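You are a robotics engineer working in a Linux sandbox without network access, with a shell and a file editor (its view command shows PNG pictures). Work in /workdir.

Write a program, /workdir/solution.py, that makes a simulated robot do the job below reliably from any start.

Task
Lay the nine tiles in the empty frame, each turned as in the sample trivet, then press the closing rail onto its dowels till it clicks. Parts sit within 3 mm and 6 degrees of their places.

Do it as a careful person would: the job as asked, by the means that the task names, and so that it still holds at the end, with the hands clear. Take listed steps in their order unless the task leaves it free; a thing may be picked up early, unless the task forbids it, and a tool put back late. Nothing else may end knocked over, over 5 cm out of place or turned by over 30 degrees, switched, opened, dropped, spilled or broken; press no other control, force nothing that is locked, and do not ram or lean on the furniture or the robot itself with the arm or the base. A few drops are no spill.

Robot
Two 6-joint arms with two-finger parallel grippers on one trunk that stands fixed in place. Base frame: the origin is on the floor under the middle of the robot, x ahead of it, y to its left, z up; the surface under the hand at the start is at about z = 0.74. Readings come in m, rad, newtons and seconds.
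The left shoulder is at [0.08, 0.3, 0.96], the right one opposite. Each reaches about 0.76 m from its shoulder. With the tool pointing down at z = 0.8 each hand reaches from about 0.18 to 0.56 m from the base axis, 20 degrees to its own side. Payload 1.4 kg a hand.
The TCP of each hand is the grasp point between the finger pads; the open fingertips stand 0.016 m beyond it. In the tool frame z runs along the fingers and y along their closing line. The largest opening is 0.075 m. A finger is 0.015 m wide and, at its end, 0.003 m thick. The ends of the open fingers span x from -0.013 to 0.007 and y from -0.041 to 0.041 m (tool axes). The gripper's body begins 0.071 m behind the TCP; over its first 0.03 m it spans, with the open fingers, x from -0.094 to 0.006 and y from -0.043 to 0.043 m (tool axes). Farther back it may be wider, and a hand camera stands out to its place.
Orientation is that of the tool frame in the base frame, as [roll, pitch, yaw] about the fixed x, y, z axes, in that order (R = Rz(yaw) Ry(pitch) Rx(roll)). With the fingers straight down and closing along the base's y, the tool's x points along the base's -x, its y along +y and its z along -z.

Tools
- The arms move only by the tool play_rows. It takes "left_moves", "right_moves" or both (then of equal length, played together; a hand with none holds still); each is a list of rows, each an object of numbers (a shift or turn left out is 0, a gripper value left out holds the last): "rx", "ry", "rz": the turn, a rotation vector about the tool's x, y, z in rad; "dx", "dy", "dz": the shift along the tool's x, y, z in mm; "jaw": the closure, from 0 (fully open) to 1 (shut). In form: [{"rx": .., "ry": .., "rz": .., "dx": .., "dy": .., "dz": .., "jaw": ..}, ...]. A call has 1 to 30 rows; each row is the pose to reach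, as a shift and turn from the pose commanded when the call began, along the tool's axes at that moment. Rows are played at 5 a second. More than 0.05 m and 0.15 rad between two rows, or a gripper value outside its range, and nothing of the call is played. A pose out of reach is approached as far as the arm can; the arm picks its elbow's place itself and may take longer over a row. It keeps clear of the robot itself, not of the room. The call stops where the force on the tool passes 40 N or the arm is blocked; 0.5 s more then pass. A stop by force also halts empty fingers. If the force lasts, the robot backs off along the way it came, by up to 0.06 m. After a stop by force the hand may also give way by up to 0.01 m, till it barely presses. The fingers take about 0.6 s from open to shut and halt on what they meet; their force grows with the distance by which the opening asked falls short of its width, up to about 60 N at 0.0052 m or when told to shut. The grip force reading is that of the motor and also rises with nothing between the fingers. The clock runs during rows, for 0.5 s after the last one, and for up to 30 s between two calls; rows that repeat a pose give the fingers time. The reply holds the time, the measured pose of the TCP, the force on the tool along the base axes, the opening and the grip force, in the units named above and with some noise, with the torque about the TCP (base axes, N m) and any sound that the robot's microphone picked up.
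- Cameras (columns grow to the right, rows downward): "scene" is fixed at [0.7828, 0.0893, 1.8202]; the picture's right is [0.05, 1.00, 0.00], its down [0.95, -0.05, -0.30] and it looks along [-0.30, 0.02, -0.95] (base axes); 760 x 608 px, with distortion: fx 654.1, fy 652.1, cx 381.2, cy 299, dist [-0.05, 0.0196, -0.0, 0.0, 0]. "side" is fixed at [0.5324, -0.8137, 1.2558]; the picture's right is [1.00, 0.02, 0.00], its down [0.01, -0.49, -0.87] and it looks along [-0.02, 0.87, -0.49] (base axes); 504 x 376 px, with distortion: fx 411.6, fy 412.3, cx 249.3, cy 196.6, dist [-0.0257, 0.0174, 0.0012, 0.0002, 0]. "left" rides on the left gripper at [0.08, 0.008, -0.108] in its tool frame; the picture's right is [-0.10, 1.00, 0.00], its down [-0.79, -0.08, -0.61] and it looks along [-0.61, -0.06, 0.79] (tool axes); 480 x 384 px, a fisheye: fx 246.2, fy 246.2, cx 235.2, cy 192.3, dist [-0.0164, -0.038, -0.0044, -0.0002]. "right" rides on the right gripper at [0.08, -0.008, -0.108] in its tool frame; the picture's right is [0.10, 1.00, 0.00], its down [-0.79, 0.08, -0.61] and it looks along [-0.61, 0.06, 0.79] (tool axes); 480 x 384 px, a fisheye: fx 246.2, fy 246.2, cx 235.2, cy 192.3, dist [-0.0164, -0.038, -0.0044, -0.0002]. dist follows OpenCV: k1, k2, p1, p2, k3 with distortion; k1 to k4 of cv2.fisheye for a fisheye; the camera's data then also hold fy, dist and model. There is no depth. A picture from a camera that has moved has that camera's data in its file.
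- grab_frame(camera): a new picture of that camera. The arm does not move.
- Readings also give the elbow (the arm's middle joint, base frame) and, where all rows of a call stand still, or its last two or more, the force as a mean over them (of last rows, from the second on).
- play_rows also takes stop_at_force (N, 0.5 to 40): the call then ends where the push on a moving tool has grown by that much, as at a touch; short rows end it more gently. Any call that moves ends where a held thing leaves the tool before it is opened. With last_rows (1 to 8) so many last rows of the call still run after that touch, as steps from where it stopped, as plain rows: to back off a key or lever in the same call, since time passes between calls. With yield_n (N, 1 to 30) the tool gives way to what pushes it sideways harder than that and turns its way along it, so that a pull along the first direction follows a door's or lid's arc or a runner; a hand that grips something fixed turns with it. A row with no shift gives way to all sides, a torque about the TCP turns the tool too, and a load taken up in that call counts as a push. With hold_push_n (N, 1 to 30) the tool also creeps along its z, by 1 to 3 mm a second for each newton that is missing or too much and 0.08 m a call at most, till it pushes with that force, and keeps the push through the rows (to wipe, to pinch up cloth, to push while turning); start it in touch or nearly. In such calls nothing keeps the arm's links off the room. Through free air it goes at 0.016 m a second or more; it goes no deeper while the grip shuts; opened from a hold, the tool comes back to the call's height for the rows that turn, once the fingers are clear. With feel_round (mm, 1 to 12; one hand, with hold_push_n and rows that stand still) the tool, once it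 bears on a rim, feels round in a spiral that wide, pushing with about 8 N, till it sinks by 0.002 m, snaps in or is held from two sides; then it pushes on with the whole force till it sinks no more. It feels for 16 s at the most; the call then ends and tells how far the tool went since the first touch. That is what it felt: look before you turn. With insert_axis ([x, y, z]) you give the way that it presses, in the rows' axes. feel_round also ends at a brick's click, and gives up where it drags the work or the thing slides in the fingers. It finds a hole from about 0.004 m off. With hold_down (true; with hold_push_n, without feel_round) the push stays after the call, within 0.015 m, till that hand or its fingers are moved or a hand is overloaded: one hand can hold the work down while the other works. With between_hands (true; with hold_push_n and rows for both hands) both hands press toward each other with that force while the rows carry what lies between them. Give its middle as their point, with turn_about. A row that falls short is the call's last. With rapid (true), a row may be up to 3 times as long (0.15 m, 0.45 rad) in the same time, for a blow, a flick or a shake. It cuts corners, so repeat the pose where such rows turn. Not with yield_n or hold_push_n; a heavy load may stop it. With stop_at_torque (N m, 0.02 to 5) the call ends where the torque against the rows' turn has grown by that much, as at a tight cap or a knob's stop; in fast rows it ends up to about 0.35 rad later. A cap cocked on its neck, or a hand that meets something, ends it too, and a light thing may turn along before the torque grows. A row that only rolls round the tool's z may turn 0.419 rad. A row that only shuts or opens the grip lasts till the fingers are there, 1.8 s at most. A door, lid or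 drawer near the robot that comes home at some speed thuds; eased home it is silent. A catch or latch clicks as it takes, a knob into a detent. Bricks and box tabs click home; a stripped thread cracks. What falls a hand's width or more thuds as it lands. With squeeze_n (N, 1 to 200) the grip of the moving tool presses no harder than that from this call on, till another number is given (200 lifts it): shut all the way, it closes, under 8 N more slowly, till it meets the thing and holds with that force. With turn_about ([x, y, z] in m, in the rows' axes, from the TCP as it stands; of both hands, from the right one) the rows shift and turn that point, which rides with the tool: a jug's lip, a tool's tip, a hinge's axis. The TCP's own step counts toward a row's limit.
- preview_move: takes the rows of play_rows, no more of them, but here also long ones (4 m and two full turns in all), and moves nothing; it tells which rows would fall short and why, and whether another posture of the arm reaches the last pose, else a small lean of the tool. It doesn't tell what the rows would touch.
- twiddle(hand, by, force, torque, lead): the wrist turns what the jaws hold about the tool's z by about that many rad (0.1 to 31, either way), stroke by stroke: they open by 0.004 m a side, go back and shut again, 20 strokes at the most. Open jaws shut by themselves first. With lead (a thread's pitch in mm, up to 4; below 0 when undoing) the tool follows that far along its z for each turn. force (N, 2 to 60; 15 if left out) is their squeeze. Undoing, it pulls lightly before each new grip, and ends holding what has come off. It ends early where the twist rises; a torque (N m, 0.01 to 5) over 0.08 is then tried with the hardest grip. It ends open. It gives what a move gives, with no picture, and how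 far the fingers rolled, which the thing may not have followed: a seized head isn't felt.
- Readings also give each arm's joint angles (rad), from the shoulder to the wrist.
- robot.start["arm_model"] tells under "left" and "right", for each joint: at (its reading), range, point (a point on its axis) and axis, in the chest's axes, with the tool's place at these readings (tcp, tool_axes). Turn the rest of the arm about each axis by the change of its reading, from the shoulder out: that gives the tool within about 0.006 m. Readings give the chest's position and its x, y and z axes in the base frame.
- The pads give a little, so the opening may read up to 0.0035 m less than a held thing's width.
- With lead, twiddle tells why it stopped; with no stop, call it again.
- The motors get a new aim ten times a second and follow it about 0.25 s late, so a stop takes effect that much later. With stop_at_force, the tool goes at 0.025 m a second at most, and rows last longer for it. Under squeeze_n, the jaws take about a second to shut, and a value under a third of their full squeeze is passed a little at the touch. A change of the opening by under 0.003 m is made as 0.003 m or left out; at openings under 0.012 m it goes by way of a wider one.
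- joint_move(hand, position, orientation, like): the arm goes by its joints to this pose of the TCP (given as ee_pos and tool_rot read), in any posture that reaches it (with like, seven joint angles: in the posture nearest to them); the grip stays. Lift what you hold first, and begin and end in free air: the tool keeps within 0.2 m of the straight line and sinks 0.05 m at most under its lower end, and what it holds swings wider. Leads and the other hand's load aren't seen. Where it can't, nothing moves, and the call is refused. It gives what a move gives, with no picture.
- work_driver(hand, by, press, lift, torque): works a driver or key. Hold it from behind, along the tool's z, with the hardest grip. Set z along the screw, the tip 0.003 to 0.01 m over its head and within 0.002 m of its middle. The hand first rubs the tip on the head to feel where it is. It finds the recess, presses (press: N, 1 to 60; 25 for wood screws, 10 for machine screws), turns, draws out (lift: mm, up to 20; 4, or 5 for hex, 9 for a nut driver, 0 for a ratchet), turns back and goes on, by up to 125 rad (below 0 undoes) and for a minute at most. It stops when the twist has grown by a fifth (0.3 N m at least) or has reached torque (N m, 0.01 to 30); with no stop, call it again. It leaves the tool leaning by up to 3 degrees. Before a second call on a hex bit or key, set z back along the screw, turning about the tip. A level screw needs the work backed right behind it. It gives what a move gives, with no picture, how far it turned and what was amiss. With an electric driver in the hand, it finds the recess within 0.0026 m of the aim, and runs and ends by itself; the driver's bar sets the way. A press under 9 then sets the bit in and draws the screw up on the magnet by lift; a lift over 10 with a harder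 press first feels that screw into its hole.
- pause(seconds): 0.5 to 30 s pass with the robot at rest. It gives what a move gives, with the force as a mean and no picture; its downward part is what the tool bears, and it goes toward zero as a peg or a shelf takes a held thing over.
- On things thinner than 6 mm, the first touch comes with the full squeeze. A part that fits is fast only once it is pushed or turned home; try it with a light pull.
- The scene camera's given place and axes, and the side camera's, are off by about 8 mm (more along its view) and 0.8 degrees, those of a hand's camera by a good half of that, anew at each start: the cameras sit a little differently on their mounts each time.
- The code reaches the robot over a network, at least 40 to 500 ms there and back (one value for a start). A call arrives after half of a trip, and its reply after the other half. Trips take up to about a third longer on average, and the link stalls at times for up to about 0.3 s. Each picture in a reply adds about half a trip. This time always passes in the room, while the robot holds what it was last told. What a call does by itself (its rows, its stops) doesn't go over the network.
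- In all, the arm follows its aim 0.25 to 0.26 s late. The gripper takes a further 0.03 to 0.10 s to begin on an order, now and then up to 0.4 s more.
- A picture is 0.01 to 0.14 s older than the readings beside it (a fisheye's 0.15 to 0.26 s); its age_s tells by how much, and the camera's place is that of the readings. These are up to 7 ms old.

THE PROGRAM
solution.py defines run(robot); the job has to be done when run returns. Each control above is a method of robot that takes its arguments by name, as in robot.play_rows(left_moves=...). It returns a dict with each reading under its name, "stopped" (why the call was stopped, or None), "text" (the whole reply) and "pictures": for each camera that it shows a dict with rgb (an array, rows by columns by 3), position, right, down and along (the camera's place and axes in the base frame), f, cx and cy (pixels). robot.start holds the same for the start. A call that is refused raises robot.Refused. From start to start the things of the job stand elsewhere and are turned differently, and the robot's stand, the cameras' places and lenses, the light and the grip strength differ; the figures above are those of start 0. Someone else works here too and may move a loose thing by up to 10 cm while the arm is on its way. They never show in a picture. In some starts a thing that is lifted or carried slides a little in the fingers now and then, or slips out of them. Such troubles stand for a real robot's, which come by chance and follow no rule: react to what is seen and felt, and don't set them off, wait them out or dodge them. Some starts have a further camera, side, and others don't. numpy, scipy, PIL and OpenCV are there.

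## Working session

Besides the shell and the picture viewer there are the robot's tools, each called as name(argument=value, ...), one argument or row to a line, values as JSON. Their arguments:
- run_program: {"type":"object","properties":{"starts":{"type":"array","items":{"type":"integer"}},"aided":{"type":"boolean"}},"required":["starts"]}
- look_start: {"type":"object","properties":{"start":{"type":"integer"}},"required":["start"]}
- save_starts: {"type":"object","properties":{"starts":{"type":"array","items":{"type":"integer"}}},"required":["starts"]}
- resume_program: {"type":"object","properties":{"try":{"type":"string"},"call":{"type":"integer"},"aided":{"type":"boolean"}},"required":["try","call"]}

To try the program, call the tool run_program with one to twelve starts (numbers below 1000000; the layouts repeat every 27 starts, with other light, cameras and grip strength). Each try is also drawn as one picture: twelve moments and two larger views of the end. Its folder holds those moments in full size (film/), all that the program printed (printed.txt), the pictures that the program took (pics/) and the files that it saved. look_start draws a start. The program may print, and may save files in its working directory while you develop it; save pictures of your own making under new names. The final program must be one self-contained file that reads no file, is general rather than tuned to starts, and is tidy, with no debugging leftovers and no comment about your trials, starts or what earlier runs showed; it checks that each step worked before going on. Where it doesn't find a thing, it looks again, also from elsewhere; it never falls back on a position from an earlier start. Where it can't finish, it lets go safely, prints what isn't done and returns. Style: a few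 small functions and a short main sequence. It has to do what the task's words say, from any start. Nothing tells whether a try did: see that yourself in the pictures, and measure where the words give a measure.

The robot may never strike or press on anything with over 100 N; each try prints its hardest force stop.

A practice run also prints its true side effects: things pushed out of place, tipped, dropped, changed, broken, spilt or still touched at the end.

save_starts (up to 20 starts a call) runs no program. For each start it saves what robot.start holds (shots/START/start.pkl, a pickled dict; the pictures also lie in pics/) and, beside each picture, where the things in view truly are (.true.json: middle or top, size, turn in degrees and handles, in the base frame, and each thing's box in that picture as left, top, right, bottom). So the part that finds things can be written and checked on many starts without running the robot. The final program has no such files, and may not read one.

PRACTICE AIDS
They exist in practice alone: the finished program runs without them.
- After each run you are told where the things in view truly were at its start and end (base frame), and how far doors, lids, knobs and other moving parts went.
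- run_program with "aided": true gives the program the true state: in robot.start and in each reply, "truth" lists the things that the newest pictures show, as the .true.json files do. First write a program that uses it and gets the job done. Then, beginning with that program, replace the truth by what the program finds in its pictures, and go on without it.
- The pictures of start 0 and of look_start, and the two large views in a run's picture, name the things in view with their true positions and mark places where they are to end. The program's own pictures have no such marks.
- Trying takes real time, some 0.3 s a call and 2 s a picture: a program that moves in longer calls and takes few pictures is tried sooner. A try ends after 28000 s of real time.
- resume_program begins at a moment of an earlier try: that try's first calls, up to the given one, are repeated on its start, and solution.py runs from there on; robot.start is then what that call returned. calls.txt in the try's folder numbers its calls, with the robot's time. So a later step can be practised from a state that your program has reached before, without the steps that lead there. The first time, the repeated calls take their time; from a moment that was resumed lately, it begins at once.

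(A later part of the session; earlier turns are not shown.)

```bash
cd /workdir; cat src/d_arm.py src/e_map.py
```

```text
# ---------------------------------------------------------------- the arms

OPENING = 75 * MM
TIP = 16 * MM
FINGER = MM * np.array([(-42.7, 0, -35.7), (-26.8, 0, -11.3), (-18.1, 0, 2.6), (-6, 0, 15.7), (3.7, 0, 15.7),
                        (6, 0.8, 13.7), (6, 1.9, 12.3), (6, 6.4, -12.9), (6, 14.3, -31.9), (6, 23, -53)])
FINGER_ROOT = MM * np.array([(6, 25, -70), (-65, 0, -70)])
PALM = MM * np.array([(10, -70, -66), (10, 70, -66), (10, 70, -160), (10, -70, -160)])
JOINTS = [0, 1, 3, 4, 5, 6]
STICTION = np.array([3.5, 15, 6, 11, 6.5, 6]) * 1e-3
SPARE = np.array([0.05, 0.08, 0.27, 0.06, 0.06, 0.08])
SCATTER = np.array([1.3, 3, 3.5, 4, 2.5, 2]) * 1e-3


def fingers(outline, gap):
    """An outline of one finger, placed on both, in the tool's axes."""
    one = outline + [0, gap / 2, 0]
    return one, one * [1, -1, 1]


def find_mount(picture, nominal, gap):
    """The camera's true place on the hand, from the dark outline of the fingers in its picture."""
    grey = np.log(cv2.GaussianBlur(picture['rgb'].astype(np.float32).mean(2), (0, 0), 0.8) + 10)
    one, other = fingers(between(FINGER, 4), gap)
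    points = apply(inv(nominal), np.r_[one, other[::-1]])
    pixels = project(picture, points)
    outward = normals(pixels, pixels + np.vstack([np.gradient(side, axis=0) for side in np.split(pixels, 2)]))
    best = np.zeros(3)
    for step, count, width in ((1.5, 11, 2.5), (0.5, 4, 1.3), (0.15, 4, 1.0)):
        trials = best + np.array(list(itertools.product(range(-count, count + 1), repeat=3))) * step * MM * [1, 1, 1.5]
        pixels = project(picture, points - trials[:, None])
        contrast = np.tanh(2 * (sample(grey, pixels + width * outward) - sample(grey, pixels - width * outward))).mean(1)
        best = trials[contrast.argmax()]
    return nominal @ shift(*best), contrast.max()


def pointing(lean, roll=0.0):
    """The tool's turn with the fingers down and leaning toward x, the hand camera behind them."""
    return turn(y=-lean) @ turn(z=roll) @ turn(y=np.pi)


class Arm:
    """One arm. Poses are true ones: the readings, put right by what the hand camera has measured."""

    def __init__(self, robot, name):
        self.robot, self.name, self.reading = robot, name, robot.start
        model, chest = robot.start['arm_model'][name], np.array(robot.start['chest position'])
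        self.zero = np.array(model['at'])[JOINTS]
        self.limits = np.array(model['range'])[JOINTS].T + [[0.05], [-0.05]]
        self.limits[0, 2] = 0.45
        self.pivots = np.array(model['point'])[JOINTS] + chest
        self.axes = np.array(model['axis'])[JOINTS] / norm(np.array(model['axis'])[JOINTS])[:, None]
        self.home = pose_of(chest + model['tcp'], model['tool_axes'])
        self.base = self.pivots[0]
        self.bias, self.doubt = np.zeros(9), np.diag(np.r_[[0.015, 0.015, 0.005], DEG * np.array([1, 1, 1, 3, 3, 3])] ** 2)
        self.rest_shift, self.rest_turn = np.zeros(3), np.eye(4)
        self.sag, self.stiction = np.zeros(6), STICTION
        self.note(robot.start)
        self.mount, self.contrast = inv(self.read_pose) @ camera_pose(robot.start['pictures'][name]), 0.0
        self.aim, self.load = self.joints, None

    # ---- kinematics

    def chain(self, joints):
        """The tool's pose at these joint angles, and how it moves with each of them."""
        pose, axes, pivots = np.eye(4), np.zeros((6, 3)), np.zeros((6, 3))
        for i, (axis, pivot, angle) in enumerate(zip(self.axes, self.pivots, joints - self.zero)):
            axes[i], pivots[i] = pose[:3, :3] @ axis, apply(pose, pivot)
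            step = turn(*axis * angle)
            step[:3, 3] = pivot - step[:3, :3] @ pivot
            pose = pose @ step
        pose = pose @ self.home
        return pose, np.c_[np.cross(axes, pose[:3, 3] - pivots), axes].T

    def solve(self, goal, joints, low, high):
        """The joint angles that come nearest to the goal, and whether they reach it."""
        weight, last = np.array([1, 1, 1, 0.2, 0.2, 0.2]), np.inf
        for _ in range(40):
            pose, slope = self.chain(joints)
            miss, slope = weight * difference(goal, pose), weight[:, None] * slope
            if norm(miss) < 2e-5 or abs(last - norm(miss)) < 0.01 * norm(miss):
                break
            step = slope.T @ np.linalg.solve(slope @ slope.T + 2e-5 * np.eye(6), miss)
            joints, last = np.clip(joints + step * min(1, 0.5 / np.abs(step).max()), low, high), norm(miss)
        return joints, norm(miss) < 3e-4

    def true_pose(self, joints):
        return shift(*self.bias[:3] + self.rest_shift) @ self.chain(joints + self.bias[3:])[0] @ self.rest_turn

    def joints_for(self, pose, guess=None, spare=0.0):
        """The joint readings for a true pose, and whether the arm reaches it with the spare angles left."""
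        goal = shift(*-self.bias[:3] - self.rest_shift) @ pose @ inv(self.rest_turn)
        if guess is None:
            x, y = goal[:2, 3] - self.base[:2]
            side, mirror = apply(turn(z=-np.arctan2(y, x)), goal[:3, 1]), self.axes[0, 2]
            guess = np.array([mirror * np.arctan2(y, x), 0.8, 1.4, 0.8, QUARTER, mirror * np.arctan2(*side[:2])])
        low, high = self.limits + self.bias[3:]
        joints, reached = self.solve(goal, guess + self.bias[3:], low + spare, high - spare)
        return joints - self.bias[3:], reached

    def distance(self, pose):
        return norm(pose[:2, 3] - self.base[:2])

    def bearing(self, pose):
        return np.arctan2(*(pose[:2, 3] - self.base[:2])[::-1])

    def reaches(self, *poses):
        """Whether the arm gets to all these poses, with the hand clear of the robot itself."""
        for pose in poses:
            joints, reached = self.joints_for(pose, spare=SPARE)
            tool = self.chain(joints)[0]
            folded = self.distance(tool @ shift(*BULK[0, :3])) < 0.1
            if not reached or folded or room(KEEP_OUT, tool, [ROBOT_STAND]) < 0:
                return False
        return True

    # ---- readings and calibration

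    def note(self, reply):
        self.reading = reply
        self.gap = reply[self.name + '_finger_gap']
        self.read_pose = shift(*reply[self.name + '_ee_pos'])
        self.read_pose[:3, :3] = Rotation.from_euler('xyz', reply[self.name + '_tool_rot']).as_matrix()
        self.joints = self.solve(self.read_pose, np.array(reply[self.name + '_joint angles'])[JOINTS], -9, 9)[0]

    @property
    def pose(self):
        return self.true_pose(self.joints)

    def correct(self, pose):
        """Takes in a measured pose of the tool: learns the joints' offsets and keeps the rest as it is here."""
        self.rest_shift, self.rest_turn = np.zeros(3), np.eye(4)
        slope = np.c_[np.eye(6)[:, :3], self.chain(self.joints + self.bias[3:])[1]]
        self.doubt += np.diag(np.r_[[0.5 * MM] * 3, [0.05 * DEG] * 6] ** 2)
        noise = np.diag(np.array([4 * MM, 4 * MM, 2 * MM, DEG, DEG, 1.5 * DEG]) ** 2)
        gain = self.doubt @ slope.T @ inv(slope @ self.doubt @ slope.T + noise)
        self.bias = self.bias + gain @ difference(pose, self.pose)
        self.doubt = self.doubt - gain @ slope @ self.doubt
        model = self.pose
        self.rest_shift = pose[:3, 3] - model[:3, 3]
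        self.rest_turn[:3, :3] = model[:3, :3].T @ pose[:3, :3]

    def call(self, control, **arguments):
        try:
            self.note(getattr(self.robot, control)(**arguments))
        except self.robot.Refused as refusal:
            raise Failed(f'the {self.name} arm: {refusal}') from None

    def photograph(self):
        return self.robot.grab_frame(camera=self.name)['pictures'][self.name]

    def measure_mount(self):
        """Takes the camera's place from a new picture if the fingers stand out better than before."""
        picture = self.photograph()
        mount, contrast = find_mount(picture, inv(self.read_pose) @ camera_pose(picture), self.gap)
        if contrast > self.contrast:
            self.mount, self.contrast = mount, contrast

    def view(self):
        """A new picture from the hand camera, without the gripper's own parts."""
        view, pose = View(self.photograph(), self.pose @ self.mount), self.pose
        for outline in fingers(np.r_[FINGER, FINGER_ROOT], self.gap):
            view.hide(apply(pose, outline))
        view.hide(apply(pose, PALM))
        return view

    # ---- motion

    def play(self, aims, jaw=None, **options):
        """Plays rows to the joint aims, in as many calls as it takes."""
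        for first in range(0, len(aims), 30):
            chunk, origin = aims[first:first + 30], inv(self.chain(self.aim)[0])
            steps = [twist(origin @ self.chain(aim)[0]) * [1e3, 1e3, 1e3, 1, 1, 1] for aim in chunk]
            rows = [dict(zip(('dx', 'dy', 'dz', 'rx', 'ry', 'rz'), step.tolist())) for step in steps]
            if jaw is not None:
                rows[0]['jaw'] = jaw
            self.call('play_rows', **{self.name + '_moves': rows}, **options)
            self.aim = chunk[-1]
            if self.reading['stopped']:
                self.aim = self.joints
                raise Failed(f"the {self.name} arm stopped: {self.reading['stopped']}")
            if 'out of reach' in self.reading['text']:
                self.aim = self.joints
                with suppress(Failed):
                    self.jump(self.joints)

    def jump(self, joints):
        """Goes by the joints to these angles, which also makes the robot's aim known."""
        pose = self.chain(joints)[0]
        self.call('joint_move', hand=self.name, position=pose[:3, 3].tolist(), like=np.insert(joints, 2, 0).tolist(),
                  orientation=Rotation.from_matrix(pose[:3, :3]).as_euler('xyz').tolist())
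        self.aim = joints

    def follow(self, path, free=True, **options):
        """Leads the joints through the path. Each is aimed ahead by its friction, which is learnt in free air."""
        aims = [self.aim]
        for here, there in zip([self.joints, *path], path):
            ways = np.sign(there - here)
            lead = self.sag + ways * self.stiction
            for aim in [here + lead] * (len(aims) == 1) + [there + lead]:
                step = twist(inv(self.chain(aims[-1])[0]) @ self.chain(aim)[0])
                count = 2 + int(max(norm(step[:3]) / 0.045, norm(step[3:]) / 0.135))
                aims += list(np.linspace(aims[-1], aim, count)[1:])
        self.play(aims[1:] + aims[-1:], **options)
        short = np.clip(path[-1] - self.joints, -0.012, 0.012) * np.abs(ways) * free
        self.sag = np.clip(self.sag + 0.35 * short, -0.02, 0.02)
        self.stiction = np.clip(self.stiction + 0.1 * ways * short, 0.5 * STICTION, 1.6 * STICTION)

    def nudge(self, goal, tolerance):
        """A small move. Joints move in jerks, so only those are used that do more good than harm."""
        miss = difference(goal, self.pose) / tolerance
        slope = self.chain(self.joints + self.bias[3:])[1] / tolerance[:, None]
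        options = []
        for used in list(itertools.product((0, 1), repeat=6))[1:]:
            step = np.linalg.lstsq(slope * used, miss, rcond=None)[0] * used
            options.append((norm(miss - slope @ step) ** 2 + ((slope * used * SCATTER) ** 2).sum(), step))
        self.follow([self.joints + min(options, key=lambda option: option[0])[1]])

    def way(self, joints, goal):
        """Joint angles along a line to the goal, straight except near the shoulder, with the lean changing evenly."""
        end, path = self.joints_for(goal)[0], []
        start, goal = self.true_pose(joints), self.true_pose(end)
        least = min(0.3, self.distance(start), self.distance(goal))
        count = int(max(norm(goal[:3, 3] - start[:3, 3]) / 0.022, np.abs(end - joints).max() / 0.07)) + 2
        for part in (1 - np.cos(np.arange(1, count) * np.pi / count)) / 2:
            guess, blend = joints + part * (end - joints), start + part * (goal - start)
            pose = self.true_pose(guess)
            pose = pose @ turn(*np.cross(blend[2, :3] / norm(blend[2, :3]), pose[2, :3]))
            pose[:3, 3] = blend[:3, 3]
            pose[:2, 3] += (pose[:2, 3] - self.base[:2]) * max(0, least / self.distance(pose) - 1)
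            path.append(self.joints_for(pose, guess)[0])
        return path + [end]

    def move(self, *goals, **options):
        if norm(difference(goals[-1], self.true_pose(self.joints_for(goals[-1])[0]))[:3]) > 15 * MM:
            raise Failed(f'the {self.name} arm does not reach a place')
        path = [self.joints]
        for goal in goals:
            path += self.way(path[-1], goal)
        self.follow(path[1:], **options)

    def is_at(self, goal, tolerance):
        return np.all(np.abs(difference(goal, self.pose)) < tolerance)

    def settle(self, goal, tolerance):
        if not self.is_at(goal, 5 * tolerance):
            self.move(goal)
        for _ in range(6):
            if not self.is_at(goal, tolerance):
                self.nudge(goal, tolerance)

    def set_gap(self, gap, **options):
        if abs(gap - self.gap) > 2 * MM:
            self.play([self.aim] * 3, jaw=float(np.clip(1 - gap / OPENING, 0, 1)), **options)


# ---------------------------------------------------------------- what lies where

def read_sample(view, guess):
    """The sample's pose and, for each cell, its tile and that tile's quarter turns; None if it does not show well."""
    kinds = [(shape, turns) for shape in TILES for turns in range(round(shape.period / QUARTER))]
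    above, readings = np.array([0, 0, 10.0]), []
    templates = [template([Thing(shape, turn(z=turns * QUARTER))], np.eye(4), above, PITCH / 20)
                 for shape, turns in kinds]
    for stretch in np.linspace(-0.15, 0.15, 21):
        plane = shift(*stretch * (guess[:3, 3] - view.pose[:3, 3])) @ guess
        scores, places = likeness(view, plane, (0.22, 0.25), PITCH / 20, templates)
        total = sum(np.roll(scores.max(0), (-20 * row, -20 * column), (0, 1)) for row, column in CELLS)[20:-20, 20:-20]
        i, j = np.array(np.unravel_index(total.argmax(), total.shape)) + 20
        readings.append((total.max(), shift(*places[i, j] - plane[:3, 3]) @ plane,
                         {(row, column): scores[:, i + 20 * row, j + 20 * column] for row, column in CELLS}))
    _, pose, cells = max(readings, key=lambda reading: reading[0])
    if min(scores.max() for scores in cells.values()) < 0.55:
        return None
    return pose, {cell: kinds[scores.argmax()] for cell, scores in cells.items()}


class Table:
    """The map of the table: the frame, the sample, the loose things and the tiles that are laid."""

    def __init__(self):
        self.frame, self.easel, self.pattern = None, None, None
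        self.loose, self.laid, self.rail = [], {}, None
        self.clicked, self.closed, self.disturbed = False, False, False
        self.mishaps, self.misses, self.pushes = [], [], []

    def place(self, cell):
        """Where a cell's tile belongs, in the frame's axes."""
        return shift(cell[0] * PITCH, cell[1] * PITCH, THICK) @ turn(z=self.pattern[cell][1] * QUARTER)

    def laid_tiles(self):
        return [tile.moved(self.frame.pose) for tile in self.laid.values()]

    def laid_things(self):
        return self.laid_tiles() + ([self.rail.moved(self.frame.pose)] if self.rail else [])

    def things(self, but=None):
        return [thing for thing in (self.frame, *self.laid_things(), *self.loose) if thing is not but]

    def suits(self, tile, cell):
        """Whether a tile is the cell's kind, is turned its way and lies in line to be pushed or spread into it."""
        miss = difference(inv(self.frame.pose) @ tile.pose, self.place(cell))
        return (tile.shape is self.pattern[cell][0] and -40 * MM < miss[0] < 5 * MM and abs(miss[1]) < 14 * MM
                and abs(wrap(miss[5], tile.shape.period)) < 10 * DEG)

    def adopt(self, thing, cell):
        self.loose.remove(thing)
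        if thing.shape is RAIL:
            self.rail = thing.moved(inv(self.frame.pose))
        else:
            self.laid[cell] = thing.moved(inv(self.frame.pose))

    def shortfall(self, cell):
        """How far a laid tile's nearest corner sticks out in front of its row."""
        pose = self.laid[cell].pose
        return ROW_STOPS[cell[0]] - pose[0, 3] + 25 * MM * max(0, abs(wrap(yaw_of(pose), QUARTER)) - 0.5 * DEG)

    def short_cells(self):
        return [cell for cell in self.foremost() if self.shortfall(cell) > 1.2 * MM and self.pushes.count(cell) < 5]

    def is_narrow(self, row):
        outer = [self.laid[cell].pose[1, 3] for cell in ((row, 1), (row, -1)) if cell in self.laid]
        return len(outer) == 2 and (row, 0) not in self.laid and outer[0] - outer[1] < 101.8 * MM

    def strays(self):
        return [thing for thing in self.loose if self.in_frame(thing.pose, 20 * MM)]

    def foremost(self):
        """The laid cells that have no tile in front of them."""
        return [(row, column) for row, column in self.laid if (row - 1, column) not in self.laid]

    def grudge(self, arm, tool):
        """A cost for taking hold as in a step that went wrong."""
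        return sum(0.4 for other, pose in self.mishaps
                   if other is arm and apart(pose, tool) < 0.01 and norm(difference(pose, tool)[3:]) < 6 * DEG)

    def open_cells(self):
        """The cells that can be filled now: rows from the back, and in a row the middle last."""
        left = [cell for cell in CELLS if cell not in self.laid]
        return [cell for cell in left if cell[0] == left[0][0] and abs(cell[1]) == abs(left[0][1])]

    def missing(self, shape):
        """How many things of this shape are still to be put in and are not on the map."""
        wanted = [self.pattern[cell][0] for cell in CELLS if cell not in self.laid] + [RAIL] * (not self.rail)
        return wanted.count(shape) - sum(thing.shape is shape for thing in self.loose)

    def in_frame(self, pose, margin=0.0):
        return np.abs((inv(self.frame.pose) @ pose)[:2, 3]).max() < FRAME.boxes[0][1][0] + margin

    def resting(self, shape, pose):
        """The pose of a thing that lies flat at this place."""
        return level(pose, TABLE + FLOOR * self.in_frame(pose) - shape.boxes[0][0][2])

    def find_frame(self, view):
        """Puts the frame on the map if the view shows it, leaving out the shadow behind its back wall."""
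        guess, half = (self.frame, 0.13) if self.frame else (Thing(FRAME, shift(0.5, 0, TABLE + FLOOR)), (0.3, 0.5))
        score, pose = next(candidates(view, guess, half, 0.5, self.laid_things()), (0, None))
        if score > 0.66:
            view.hide(apply(pose, MM * np.array([(86, -100, 0), (112, -100, 0), (112, 100, 0), (86, 100, 0)])))
            self.frame = Thing(FRAME, pose)
            self.frame.pose = fit(view, self.frame, riders=self.laid_things(), slack=FLAT)[0]
        return self.frame is not None

    def find_sample(self, view):
        reading = read_sample(view, shift(0.25, 0, 0.12) @ self.frame.pose @ turn(y=-EASEL_TILT))
        if reading:
            self.easel, self.pattern = Thing(EASEL, reading[0]), reading[1]
        return self.pattern is not None

    def find_loose(self, view, thorough=False):
        """Puts what the view shows on the map. Things that it does not show stay, as far as their number allows."""
        for thing in (self.easel, *([] if thorough else self.laid_tiles())):
            view.hide_thing(thing)
        for shape in [*TILES, RAIL]:
            known = [thing for thing in self.loose if thing.shape is shape]
            self.loose = [thing for thing in self.loose if thing.shape is not shape]
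            if shape is RAIL:
                view.hide_thing(Thing(WALLS if thorough else FRAME, self.frame.pose))
            for thing in [*self.sightings(view, shape), *known] if self.missing(shape) > 0 else ():
                if self.missing(shape) > 0 and not any(is_same(thing, other) for other in self.things()):
                    self.loose.append(thing)

    def sightings(self, view, shape):
        """The things of this shape that the view shows, the clearest first."""
        plane, found = shift(0.5, 0, TABLE + THICK), []
        tint = (0.25, 3, 0.5) if shape is RAIL else 1
        for score, pose in itertools.islice(candidates(view, Thing(shape, plane), (0.34, 0.66), np.pi, tint=tint), 10):
            pose, agreement = fit(view, Thing(shape, pose), slack=FLAT, scales=(1.5, 1))
            agreement -= 0.25 * sum(apart(pose, other) < 0.02 for other in self.misses)
            shown = sample(view.clear, view.pixels(apply(pose, shape.points))[None]).mean()
            if score > 0.55 and shown > 0.7 and (is_brown(view, pose) and score + agreement > 0.95 if shape is RAIL
                                                 else score + agreement > 1.15):
                found.append((score + agreement, Thing(shape, self.resting(shape, pose))))
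        return [thing for _, thing in sorted(found, key=lambda sighting: -sighting[0])]


def is_same(one, other):
    return (one.shape is other.shape and apart(one.pose, other.pose) < 0.03
            and abs(wrap(yaw_of(one.pose) - yaw_of(other.pose), one.shape.period)) < 20 * DEG)


def is_brown(view, pose):
    """Whether a rail at this pose is redder than the table beside it, as shadows and the robot's parts are not."""
    strip = plane_grid(pose, (0.07, 0.02), 0.005)
    light, red, _ = np.median(sample(view.image, view.pixels(strip)), axis=0).T
    redness = red / (light + 10)
    return redness[4] > max(redness[0], redness[-1]) + 0.02
```

```bash
cd /workdir; cat src/f_plan.py src/h_main.py src/z_dev.py
```

```text
# ---------------------------------------------------------------- planning

LEANS = DEG * np.array([20, 10, 30, 0, 38, -10])
LIFT = 45 * MM
COCKED = 4.5 * MM
SECTIONS = MM * np.array([(15.7, -6, 2.5), (2.6, -18, 4), (-11.3, -27, 6.4), (-35.7, -43, 16), (-55, -94, 24)])
BULK = MM * np.array([(88, 8, -119, 20), (88, -8, -119, 20), (-44, 0, -100, 48), (-44, 0, -150, 45), (-44, 0, -210, 55)])
KEEP_OUT = MM * np.array([(x, side * y, z, radius) for side in (1, -1) for x, y, z, radius in
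                          ((0, 40, 15, 57), (0, 40, -70, 60), (-61, 27, -40, 76), (70, 0, -119, 79))])
ROBOT_STAND = Thing(Shape('stand', [((-150, -450, 0), (145, 450, 70), BLACK, BLACK)]), shift(z=TABLE))


@dataclass
class Step:
    """One thing to do, and the skill that does it. The grip is the tool's pose in the axes of the thing."""
    skill: callable
    arm: Arm
    thing: Thing
    grip: np.ndarray
    goal: np.ndarray = None
    cell: tuple = None
    rested: bool = False


def hand_balls(gap):
    """The hand's outline as balls (x, y, z, radius) in the tool's axes."""
    z, front, thick = np.r_[SECTIONS[:1], between(SECTIONS, 3)].T
    one = np.vstack([np.c_[x + 0 * z, y + 0 * z, z] for x in (front, 6 * MM) for y in (0, thick)])
    return np.r_[np.pad(np.vstack(fingers(one, gap)), ((0, 0), (0, 1))), BULK]


def room(balls, pose, things):
    """The least distance between the balls, placed at pose, and the things."""
    least = 1.0
    for thing in things:
        points = apply(inv(thing.pose) @ pose, balls[:, :3])
        for low, high, _, _ in thing.shape.boxes:
            outside = np.maximum(low - points, points - high)
            least = min(least, (norm(np.maximum(outside, 0)) + np.minimum(outside.max(1), 0) - balls[:, 3]).min())
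    return least


def obstacles(table, pose, but):
    """What is in the way at this place. Within the frame, its floor does not count."""
    frame = Thing(WALLS, table.frame.pose) if table.in_frame(pose) else table.frame
    return [frame, *(thing for thing in table.things(but) if thing is not table.frame)]


def hand_room(table, pose, gap, but=None):
    over_table = (apply(pose, BULK[:, :3])[:, 2] - BULK[:, 3]).min() - TABLE
    return min(over_table - 8 * MM, room(hand_balls(gap), pose, obstacles(table, pose, but)),
               room(hand_balls(gap), pose, [table.easel]) - 10 * MM)


def tips_at(x, depth, lean, roll=0.0):
    """The tool's pose with the fingertips at x and their lowest corner at a depth below zero."""
    return shift(x, 0, 5 * MM * abs(np.sin(lean)) - depth) @ pointing(lean, roll) @ shift(z=-TIP)


def width_of(shape):
    return 2 * shape.boxes[0][1][1]


def grips(shape):
    """The ways to hold a thing, the best first."""
    if shape is RAIL:
        return [turn(z=side * np.pi) @ tips_at(x * MM, depth * MM, lean) for lean in np.sort(LEANS[:-1])
                for x, depth in ((0, 5.5), (-35, 6), (35, 6), (-65, 6), (0, 3.2)) for side in range(2)]
    return [turn(z=side * QUARTER) @ tips_at(-13 * MM, 7 * MM, lean) for lean in LEANS for side in range(4)]


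def pusher(lean):
    """The grip in which the front edges of the fingers touch a tile's near face."""
    tool = tips_at(0, 5.5 * MM, lean)
    edge = apply(tool, FINGER[3::-1])
    return shift(-25 * MM - max(edge[0, 0], np.interp(0, edge[:, 2], edge[:, 0]))) @ tool


def launch_of(cell):
    """Where a tile is lowered: outer ones a finger's room from the wall, middle ones half way into their gap."""
    return shift(ROW_STOPS[cell[0]] - (5 if cell[1] else 28) * MM, cell[1] * 42.5 * MM, THICK)


def reaching(table, arms, choices, *poses):
    """The first arm and grip that serve at all these poses in the frame, with room to rise."""
    for grip, arm in itertools.product(choices, sorted(arms, key=lambda arm: arm.distance(table.frame.pose))):
        tools = [table.frame.pose @ pose @ grip for pose in poses]
        if arm.reaches(*tools, above(tools[-1], LIFT)):
            return arm, grip
    raise Failed('no arm reaches a place in the frame')


def holds_at(table, arms, thing, pose):
    """The (arm, grip number) pairs that can take or leave the thing at this pose, and what each costs."""
    costs = {}
    for number, grip in enumerate(grips(thing.shape)):
        tool = pose @ grip
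        near = [arm for arm in arms if 0.15 < arm.distance(tool) < 0.68]
        space = hand_room(table, tool, width_of(thing.shape) + 10 * MM, thing) if near else 0
        for arm in near if space > 2 * MM else ():
            if arm.reaches(tool, above(tool, LIFT)):
                costs[arm, number] = 0.003 * number + 30 * max(0, 12 * MM - space) + table.grudge(arm, tool)
    return costs


def free_spots(table, thing):
    """Poses on the table with room round them, where a thing can be put down to be taken anew."""
    spots, others = [], table.things(thing) + [ROBOT_STAND]
    reach = thing.shape.radius + (20 if thing.shape is RAIL else 30) * MM
    for target in ((0.32, 0), (0.36, -0.2), (0.36, 0.2)):
        grid = plane_grid(shift(*target, TABLE + 5 * MM), (0.12, 0.12), 0.02).reshape(-1, 3)
        for place in sorted(grid, key=lambda point: norm(point[:2] - target)):
            if room(np.array([[0, 0, 0, reach]]), shift(*place), others) > 0:
                spots.append(table.resting(thing.shape, shift(*place)))
                break
    return [spot @ turn(z=yaw + 1e-3) for spot in spots for yaw in np.arange(0, 2 * np.pi, QUARTER)]


def last_steps(table, arms, thing, cell):
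    """The steps that put a tile in its cell or the rail on its dowels, with their costs, by (arm, grip number)."""
    if cell:
        goals = [launch_of(cell) @ turn(z=table.pattern[cell][1] * QUARTER + yaw)
                 for yaw in np.arange(0, 2 * np.pi - 0.1, thing.shape.period)]
    else:
        goals = [RAIL_SEAT, RAIL_SEAT @ turn(z=np.pi)]
    steps = {}
    for (number, grip), goal, arm in itertools.product(enumerate(grips(thing.shape)), goals, arms):
        tool = table.frame.pose @ goal @ grip
        suits = (goal @ grip)[1, 1] > 0.9 if cell else tilt_of(tool) > 155 * DEG and abs(grip[0, 3]) < 0.02
        if suits and arm.reaches(tool, above(tool, LIFT), shift(8 * MM) @ tool):
            steps[arm, number] = 0.0, Step(lay_tile if cell else set_rail, arm, thing, grip, goal, cell)
    return steps


def relay_steps(table, thing, spots, onward=None):
    """The steps that leave the thing at a spot from which one of the onward steps can be made."""
    steps = {}
    for spot, holds in spots:
        costs = [0] if onward is None else [onward[hold][0] + holds[hold] for hold in holds.keys() & onward.keys()]
        for (arm, number), cost in holds.items() if costs else ():
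            cost += 1 + min(costs) + 0.5 * apart(spot, table.frame.pose)
            if cost < steps.get((arm, number), [np.inf])[0]:
                steps[arm, number] = cost, Step(put_down, arm, thing, grips(thing.shape)[number], spot)
    return steps


def first_steps(table, arms, things, cell, aside=False):
    """The (cost, step) pairs that start one of these things on its way to a cell, to the dowels or aside."""
    starts = [(thing, holds_at(table, arms, thing, thing.pose)) for thing in things]
    ahead, spots = None if aside else last_steps(table, arms, things[0], cell), None
    for _ in range(4 * any(holds for _, holds in starts)):
        options = [(ahead[hold][0] + holds[hold] + apart(thing.pose, table.frame.pose), replace(ahead[hold][1], thing=thing))
                   for thing, holds in starts for hold in holds if hold in (ahead or ())]
        if options:
            return options
        spots = spots or [(spot, holds_at(table, arms, things[0], spot)) for spot in free_spots(table, things[0])]
        ahead = relay_steps(table, things[0], spots, ahead)
    return []


def drag_steps(table, arms, thing):
    """The (cost, step) pairs that slide a thing, under closed fingertips, to where it is easier to take."""
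    def awkward(pose):
        return (max(0, min(arm.distance(pose) for arm in arms) - 0.53) + max(0, 0.3 - pose[0, 3])
                + 0.1 * table.in_frame(pose, thing.shape.radius))

    outline = np.pad(thing.shape.points[thing.shape.points[:, 2] < 0] * [1, 1, 0.3], ((0, 0), (0, 1)))
    slides = []
    for angle, length in itertools.product(np.arange(0, 360, 20) * DEG, (0.03, 0.06, 0.09, 0.13)):
        way = length * np.array([np.cos(angle), np.sin(angle)])
        space = min(room(outline, shift(*part * way) @ thing.pose, [table.easel, *obstacles(table, thing.pose, thing)])
                    for part in np.arange(length, 0.005, -0.015) / length)
        end = shift(*way) @ thing.pose
        slides.append((awkward(end) + 0.2 * length + 8 * max(0, 12 * MM - space), end))
    options = []
    for arm, lean, roll in itertools.product(arms, DEG * np.array([25, 0, 40, 50, 56]), (QUARTER, -QUARTER)):
        point = apply(inv(thing.pose), arm.base) * [1, 1, 0]
        inset = thing.shape.boxes[0][1] * (0.7, 0, 0) if thing.shape is RAIL else 12 * MM
        grip = shift(*np.clip(point, -inset, inset)) @ turn(z=arm.bearing(thing.pose) - yaw_of(thing.pose)) @ tips_at(0, 0, lean, roll)
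        start = thing.pose @ grip
        if hand_room(table, start, 0, thing) > 3 * MM and arm.reaches(start, above(start, 30 * MM)):
            for cost, end in sorted(slides, key=lambda slide: slide[0])[:12]:
                if hand_room(table, end @ grip, 0, thing) > 3 * MM and arm.reaches(end @ grip):
                    options.append((cost + 0.02 * lean + table.grudge(arm, start), Step(drag, arm, thing, grip, end)))
                    break
    return options


def closing_step(table, arms):
    """The press on a rail that is on both its dowels, or the swing of an end that is not."""
    if not table.rail:
        return None
    skill, place, yaws = press_rail, shift(*RAIL_SEAT[:3, 3]), [0]
    ends = off_seat(table.rail.pose)
    if ends.max() > COCKED:
        skill, place, yaws = swing_rail, shift(0, np.sign(ends[1] - ends[0]) * 0.065, 5 * MM) @ place, [QUARTER, -QUARTER]
    choices = [turn(z=yaw) @ tips_at(0, 0, lean * DEG) for lean in (0, 8, 16, 24, 32) for yaw in yaws]
    arm, grip = reaching(table, arms, choices, place)
    return Step(skill, arm, table.frame, place @ grip)


def mending_step(table, arms):
    """A push for a laid tile that is short of its cell, or the spreading of a row that has no room for its middle."""
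    if table.strays():
        return None
    for cell in table.short_cells():
        tile = table.laid[cell].moved(table.frame.pose)
        x, y = table.laid[cell].pose[:2, 3]
        arm, grip = reaching(table, arms, map(pusher, LEANS[[2, 0, 4, 1]]),
                             shift(x - 10 * MM, y, THICK), shift(ROW_STOPS[cell[0]], y, THICK))
        return Step(push_home, arm, tile, grip, cell=cell)
    for row in ROW_STOPS:
        if table.is_narrow(row):
            place = shift(ROW_STOPS[row], 0, THICK)
            arm, grip = reaching(table, arms, [tips_at(4 * MM, 6 * MM, lean) for lean in LEANS], place)
            return Step(spread_row, arm, table.frame, place @ grip, cell=(row, 0))
    return None


def moving_step(table, arms):
    """The best step that clears the frame of a stray thing, or else brings on a tile, or at last the rail."""
    strays = table.strays() if table.open_cells() or table.short_cells() else []
    needs = [(cell, [thing for thing in table.loose if thing.shape is (table.pattern[cell][0] if cell else RAIL)])
             for cell in table.open_cells() or [None]]
    needs = [(None, strays[:1])] if strays else [(cell, things) for cell, things in needs if things]
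    options = [option for cell, things in needs for option in first_steps(table, arms, things, cell, bool(strays))]
    options = options or [option for _, things in needs for thing in things for option in drag_steps(table, arms, thing)]
    return min(options, key=lambda option: option[0], default=(0, None))[1]


# ---------------------------------------------------------------- the job

LOOKOUTS = [(0.34, 0.3, 0), (0.3, 0.3, 60 * DEG), (0.28, 0.2, -60 * DEG), (0.36, 0.08, -10 * DEG)]


def scene_view(robot):
    picture = robot.grab_frame(camera='scene')['pictures']['scene']
    return View(picture, camera_pose(picture))


def views(robot, arms):
    """Views of the table: from the fixed camera and then, for as long as more are wanted, from the hands too."""
    for arm in arms:
        park(arm)
    yield scene_view(robot)
    for arm in arms:
        side = np.sign(arm.base[1])
        for x, y, heading in LOOKOUTS:
            pose = shift(x, side * y, 0.92) @ turn(z=side * heading) @ pointing(0)
            if arm.reaches(pose):
                approach(arm, pose)
                yield scene_view(robot)
                yield arm.view()
        park(arm)


def calibrate(table, arm):
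    """Measures how the camera sits on the hand, and lets the arm learn its errors from views of the frame."""
    toward, good_views = arm.bearing(table.frame.pose), 0
    arm.set_gap(OPENING)
    for number, (heading, lean, back) in enumerate(((-0.5, 0.45, 0.12), (-1.4, 0.2, 0.14), (0, 0.4, 0.18), (-1, 0.5, 0.1))):
        pose = level(table.frame.pose, 0.85) @ turn(z=toward) @ shift(-back) @ turn(z=heading * toward) @ pointing(lean)
        for _ in range(8):
            if not arm.reaches(pose):
                pose = shift(-0.02 * np.cos(toward), -0.02 * np.sin(toward)) @ pose
        with suppress(Failed):
            approach(arm, pose)
            arm.measure_mount()
            if arm.contrast > 0.6 or number > 1:
                view_of_frame(table, arm)
                good_views += 1
        if good_views == 2:
            break
    park(arm)


def get_ready(robot, table, arms):
    for arm in arms:
        arm.jump(arm.joints)
    if not any(table.find_frame(view) and table.find_sample(view) for view in views(robot, arms)):
        raise Failed('the frame or the sample does not show')
    for arm in arms:
        park(arm)
    for arm in arms:
        calibrate(table, arm)


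def next_step(robot, table, arms):
    """What is to do next. Before anything is fetched, the table is looked over anew."""
    step = None if table.disturbed else closing_step(table, arms) or mending_step(table, arms)
    for number, view in enumerate(() if step else views(robot, arms)):
        table.find_frame(view)
        table.find_loose(view, thorough=number > 0)
        if table.strays() or not table.open_cells() or table.disturbed and table.laid:
            inspect(table, arms)
        table.disturbed = False
        step = closing_step(table, arms) or mending_step(table, arms) or moving_step(table, arms)
        if step:
            break
    return step


def let_go(table, arm):
    """Sets down what the hand still holds, notes where a thing that it lost may lie, and takes the hand away."""
    step = arm.load
    if step:
        step.thing.pose = table.resting(step.thing.shape, arm.pose @ inv(step.grip))
        with suppress(Failed):
            arm.move(above(arm.pose, max(0, TABLE + 0.07 - arm.pose[2, 3])))
            if arm.gap > width_of(step.thing.shape) - 5 * MM:
                spots = sorted(free_spots(table, step.thing), key=lambda spot: apart(spot, arm.pose))
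                spots = [spot for spot in spots if arm.reaches(spot @ step.grip, above(spot @ step.grip, LIFT))]
                put_down(table, replace(step, goal=(spots or [step.thing.pose])[0]))
    arm.load = None
    with suppress(Failed):
        arm.set_gap(min(OPENING, arm.gap + 8 * MM))
        park(arm)
        arm.jump(arm.joints)


def do_next_step(robot, table, arms):
    """Does one step. After a mishap the hands are cleared, so that the next step can start afresh."""
    step = None
    try:
        step = next_step(robot, table, arms)
        if step is None:
            raise Failed('nothing that is needed is in sight and in reach')
        for arm in arms:
            if arm is not step.arm:
                park(arm)
        step.skill(table, step)
    except Failed as mishap:
        print(f'Trying again: {mishap}.')
        table.disturbed = True
        table.mishaps.append((step.arm, step.thing.pose @ step.grip) if step else (None, None))
        for arm in arms:
            let_go(table, arm)


def run(robot):
    arms, table = [Arm(robot, name) for name in ('right', 'left')], Table()
    try:
        get_ready(robot, table, arms)
        for _ in range(90):
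            if not table.clicked and len(table.mishaps) < 16:
                do_next_step(robot, table, arms)
    except Failed as reason:
        print(f'Stopping: {reason}.')
    for arm in arms:
        let_go(table, arm)
    if not table.closed:
        print(f'Not done: {len(CELLS) - len(table.laid)} of the tiles are not laid, and the rail is not seen to be home.')


# ================= development harness
import pickle,time,traceback,os
LOG=[];PICS=[];NOW=[0,0];TRUTH=[None];LIMIT=[1700]
np.set_printoptions(precision=1,suppress=True,linewidth=220)
def say(*a): print('%5.0f'%NOW[0],*a)
def six(T): return '[%.1f %.1f %.1f | %.1f %.1f %.1f]'%tuple(twist(T)/[MM,MM,MM,DEG,DEG,DEG])
def flat(T): return '(%.1f %.1f %.1f y%.1f t%.1f)'%(*T[:3,3]/MM,yaw_of(T)/DEG,tilt_of(T)/DEG)
class Spy:
    def __init__(s,r): s.r=r;s.start=r.start;s.Refused=r.Refused
    def __getattr__(s,n):
        def call(**k):
            r=getattr(s.r,n)(**k);NOW[1]+=1
            if 't' in r: NOW[0]=r['t']
            if 'truth' in r and n=='grab_frame': TRUTH[0]=r['truth'];LOG.append(('truth',NOW[1],r['truth']))
            for c in r.get('pictures',{}).values():
                c['n']=len(PICS);PICS.append({**c,'rgb':cv2.imencode('.png',c['rgb'])[1],'t':NOW[0],'call':NOW[1]})
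            if n!='grab_frame':
                extra=[l for l in r['text'].split('\n') if not l.startswith(("t:","left_","right_","chest")) and "joints allow" not in l]
                extra=[l for l in extra if not l.startswith('stops so far')]
                if extra: say('   TEXT',NOW[1],extra)
                LOG.append(('call',NOW[1],n,{a:b for a,b in r.items() if a not in('text','pictures','truth')}))
            return r
        return call
def pack(ts): return [(t.shape.name,t.pose.copy()) for t in ts]
def wrapf(name,before=None,after=None):
    f=globals()[name]
    def g(*a,**k):
        if before: before(*a,**k)
        r=f(*a,**k)
        if after: after(r,*a,**k)
        return r
    globals()[name]=g
AG=[0]
wrapf('fit',after=lambda r,*a,**k:AG.__setitem__(0,r[1]))
def _loc(r,view,thing,others=(),riders=(),half=15*MM,swing=6*DEG,slack=FREE,**k):
    LOG.append(('locate',view.picture['n'],view.pose.copy(),np.packbits(view.clear>0),pack([thing]),pack(others),pack(riders),half,swing,slack,r,AG[0],k))
    say('    p%d'%view.picture['n'],thing.shape.name,'ag %.2f'%AG[0],'NOT FOUND' if r is None else six(inv(thing.pose)@r))
wrapf('locate',after=_loc)
def _anchor(arm,view,known,seen): LOG.append(('anchor',arm.name,arm.joints.copy(),known@inv(seen)@arm.pose,NOW[0]))
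wrapf('anchor',before=_anchor)
def _step(s,robot,table,arms):
    say('MAP frame',flat(table.frame.pose),'missing',[table.missing(x) for x in TILES+[RAIL]],'call',NOW[1])
    LOG.append(('map',NOW[1],pickle.dumps((pack(table.things()),table.easel.pose,{c:(t.shape.name,t.pose) for c,t in table.laid.items()}))))
    if isinstance(s,Step): say('STEP',s.skill.__name__,s.arm.name,s.thing.shape.name,flat(s.thing.pose),'lean %.0f'%(180-tilt_of(s.grip)/DEG),'->',s.cell,flat(s.goal) if s.goal is not None else '')
wrapf('next_step',after=_step)
STATES={}
def _state(robot,table,arms):
    def name(x): return x.shape.name,x.pose.copy()
    STATES[NOW[1]]=pickle.dumps(([{k:v for k,v in a.__dict__.items() if k not in('robot','reading','load')} for a in arms],name(table.frame),table.easel.pose,{c:(s.name,k) for c,(s,k) in table.pattern.items()},[name(x) for x in table.loose],{c:name(x) for c,x in table.laid.items()},table.rail and name(table.rail)))
    say('STATE at call',NOW[1])
    if NOW[0]>LIMIT[0]: raise Failed('dev time limit')
wrapf('do_next_step',before=_state)
def restore(robot,blob):
    A,f,e,p,lo,la,r=pickle.loads(blob);SH={s.name:s for s in TILES+[RAIL,FRAME]};arms=[]
    for d in A:
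        a=Arm.__new__(Arm);a.__dict__.update(d);a.robot=robot;a.load=None;arms.append(a)
    T=lambda x:Thing(SH[x[0]],x[1])
    t=Table();t.frame=T(f);t.easel=Thing(EASEL,e);t.pattern={c:(SH[n],k) for c,(n,k) in p.items()};t.loose=[T(x) for x in lo];t.laid={c:T(x) for c,x in la.items()};t.rail=r and T(r)
    for a in arms: a.call('pause',seconds=0.5)
    return t,arms
wrapf('see_held',after=lambda r,table,step,view:say('   grip',flat(step.grip@shift(z=TIP)),'gap %.1f'%(step.arm.gap/MM),'F',step.arm.reading[step.arm.name+'_grip_force']))
wrapf('look_while_holding',after=lambda r,table,step:say('   held vs goal',(difference(r,step.goal)/[MM,MM,MM,DEG,DEG,DEG])))
wrapf('see_laid',after=lambda r,table,arm,*cells:say('   tile',*[flat(table.laid[c].pose) for c in cells],'tips',(inv(table.frame.pose)@arm.pose@shift(z=TIP))[:3,3]/MM))
wrapf('see_rail',after=lambda r,table,arm:say('   rail',flat(table.rail.pose),'off %.1f'%(r/MM)))
def ends(p): return (apply(inv(RAIL_SEAT)@p,[(DOWEL,0,0),(-DOWEL,0,0)])[::1 if (inv(RAIL_SEAT)@p)[0,0]>0 else -1]-[(DOWEL,0,0),(-DOWEL,0,0)]).ravel()/MM
wrapf('off_seat',after=lambda r,p:say('   SEAT',ends(p),r/MM))
wrapf('find_mount',after=lambda r,p,n,g:say('mount',(r[0]-n)[:3,3]/MM,'%.2f'%r[1]))
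wrapf('calibrate',after=lambda r,t,arm:say('bias',arm.bias[:3]/MM,arm.bias[3:]/DEG))
_sg=Arm.set_gap
def _set_gap(a,g,**k):
    _sg(a,g,**k)
    if 33*MM<g<52*MM: say('   gap asked %.1f got %.1f F %.1f'%(g/MM,a.gap/MM,a.reading[a.name+'_grip_force']))
Arm.set_gap=_set_gap
_run=run
def run(robot):
    try: _run(Spy(robot))
    finally: print('\n'*3+' '*1500);pickle.dump((robot.start,LOG,PICS),open('log.pkl','wb'));pickle.dump(STATES,open('states.pkl','wb'))
```

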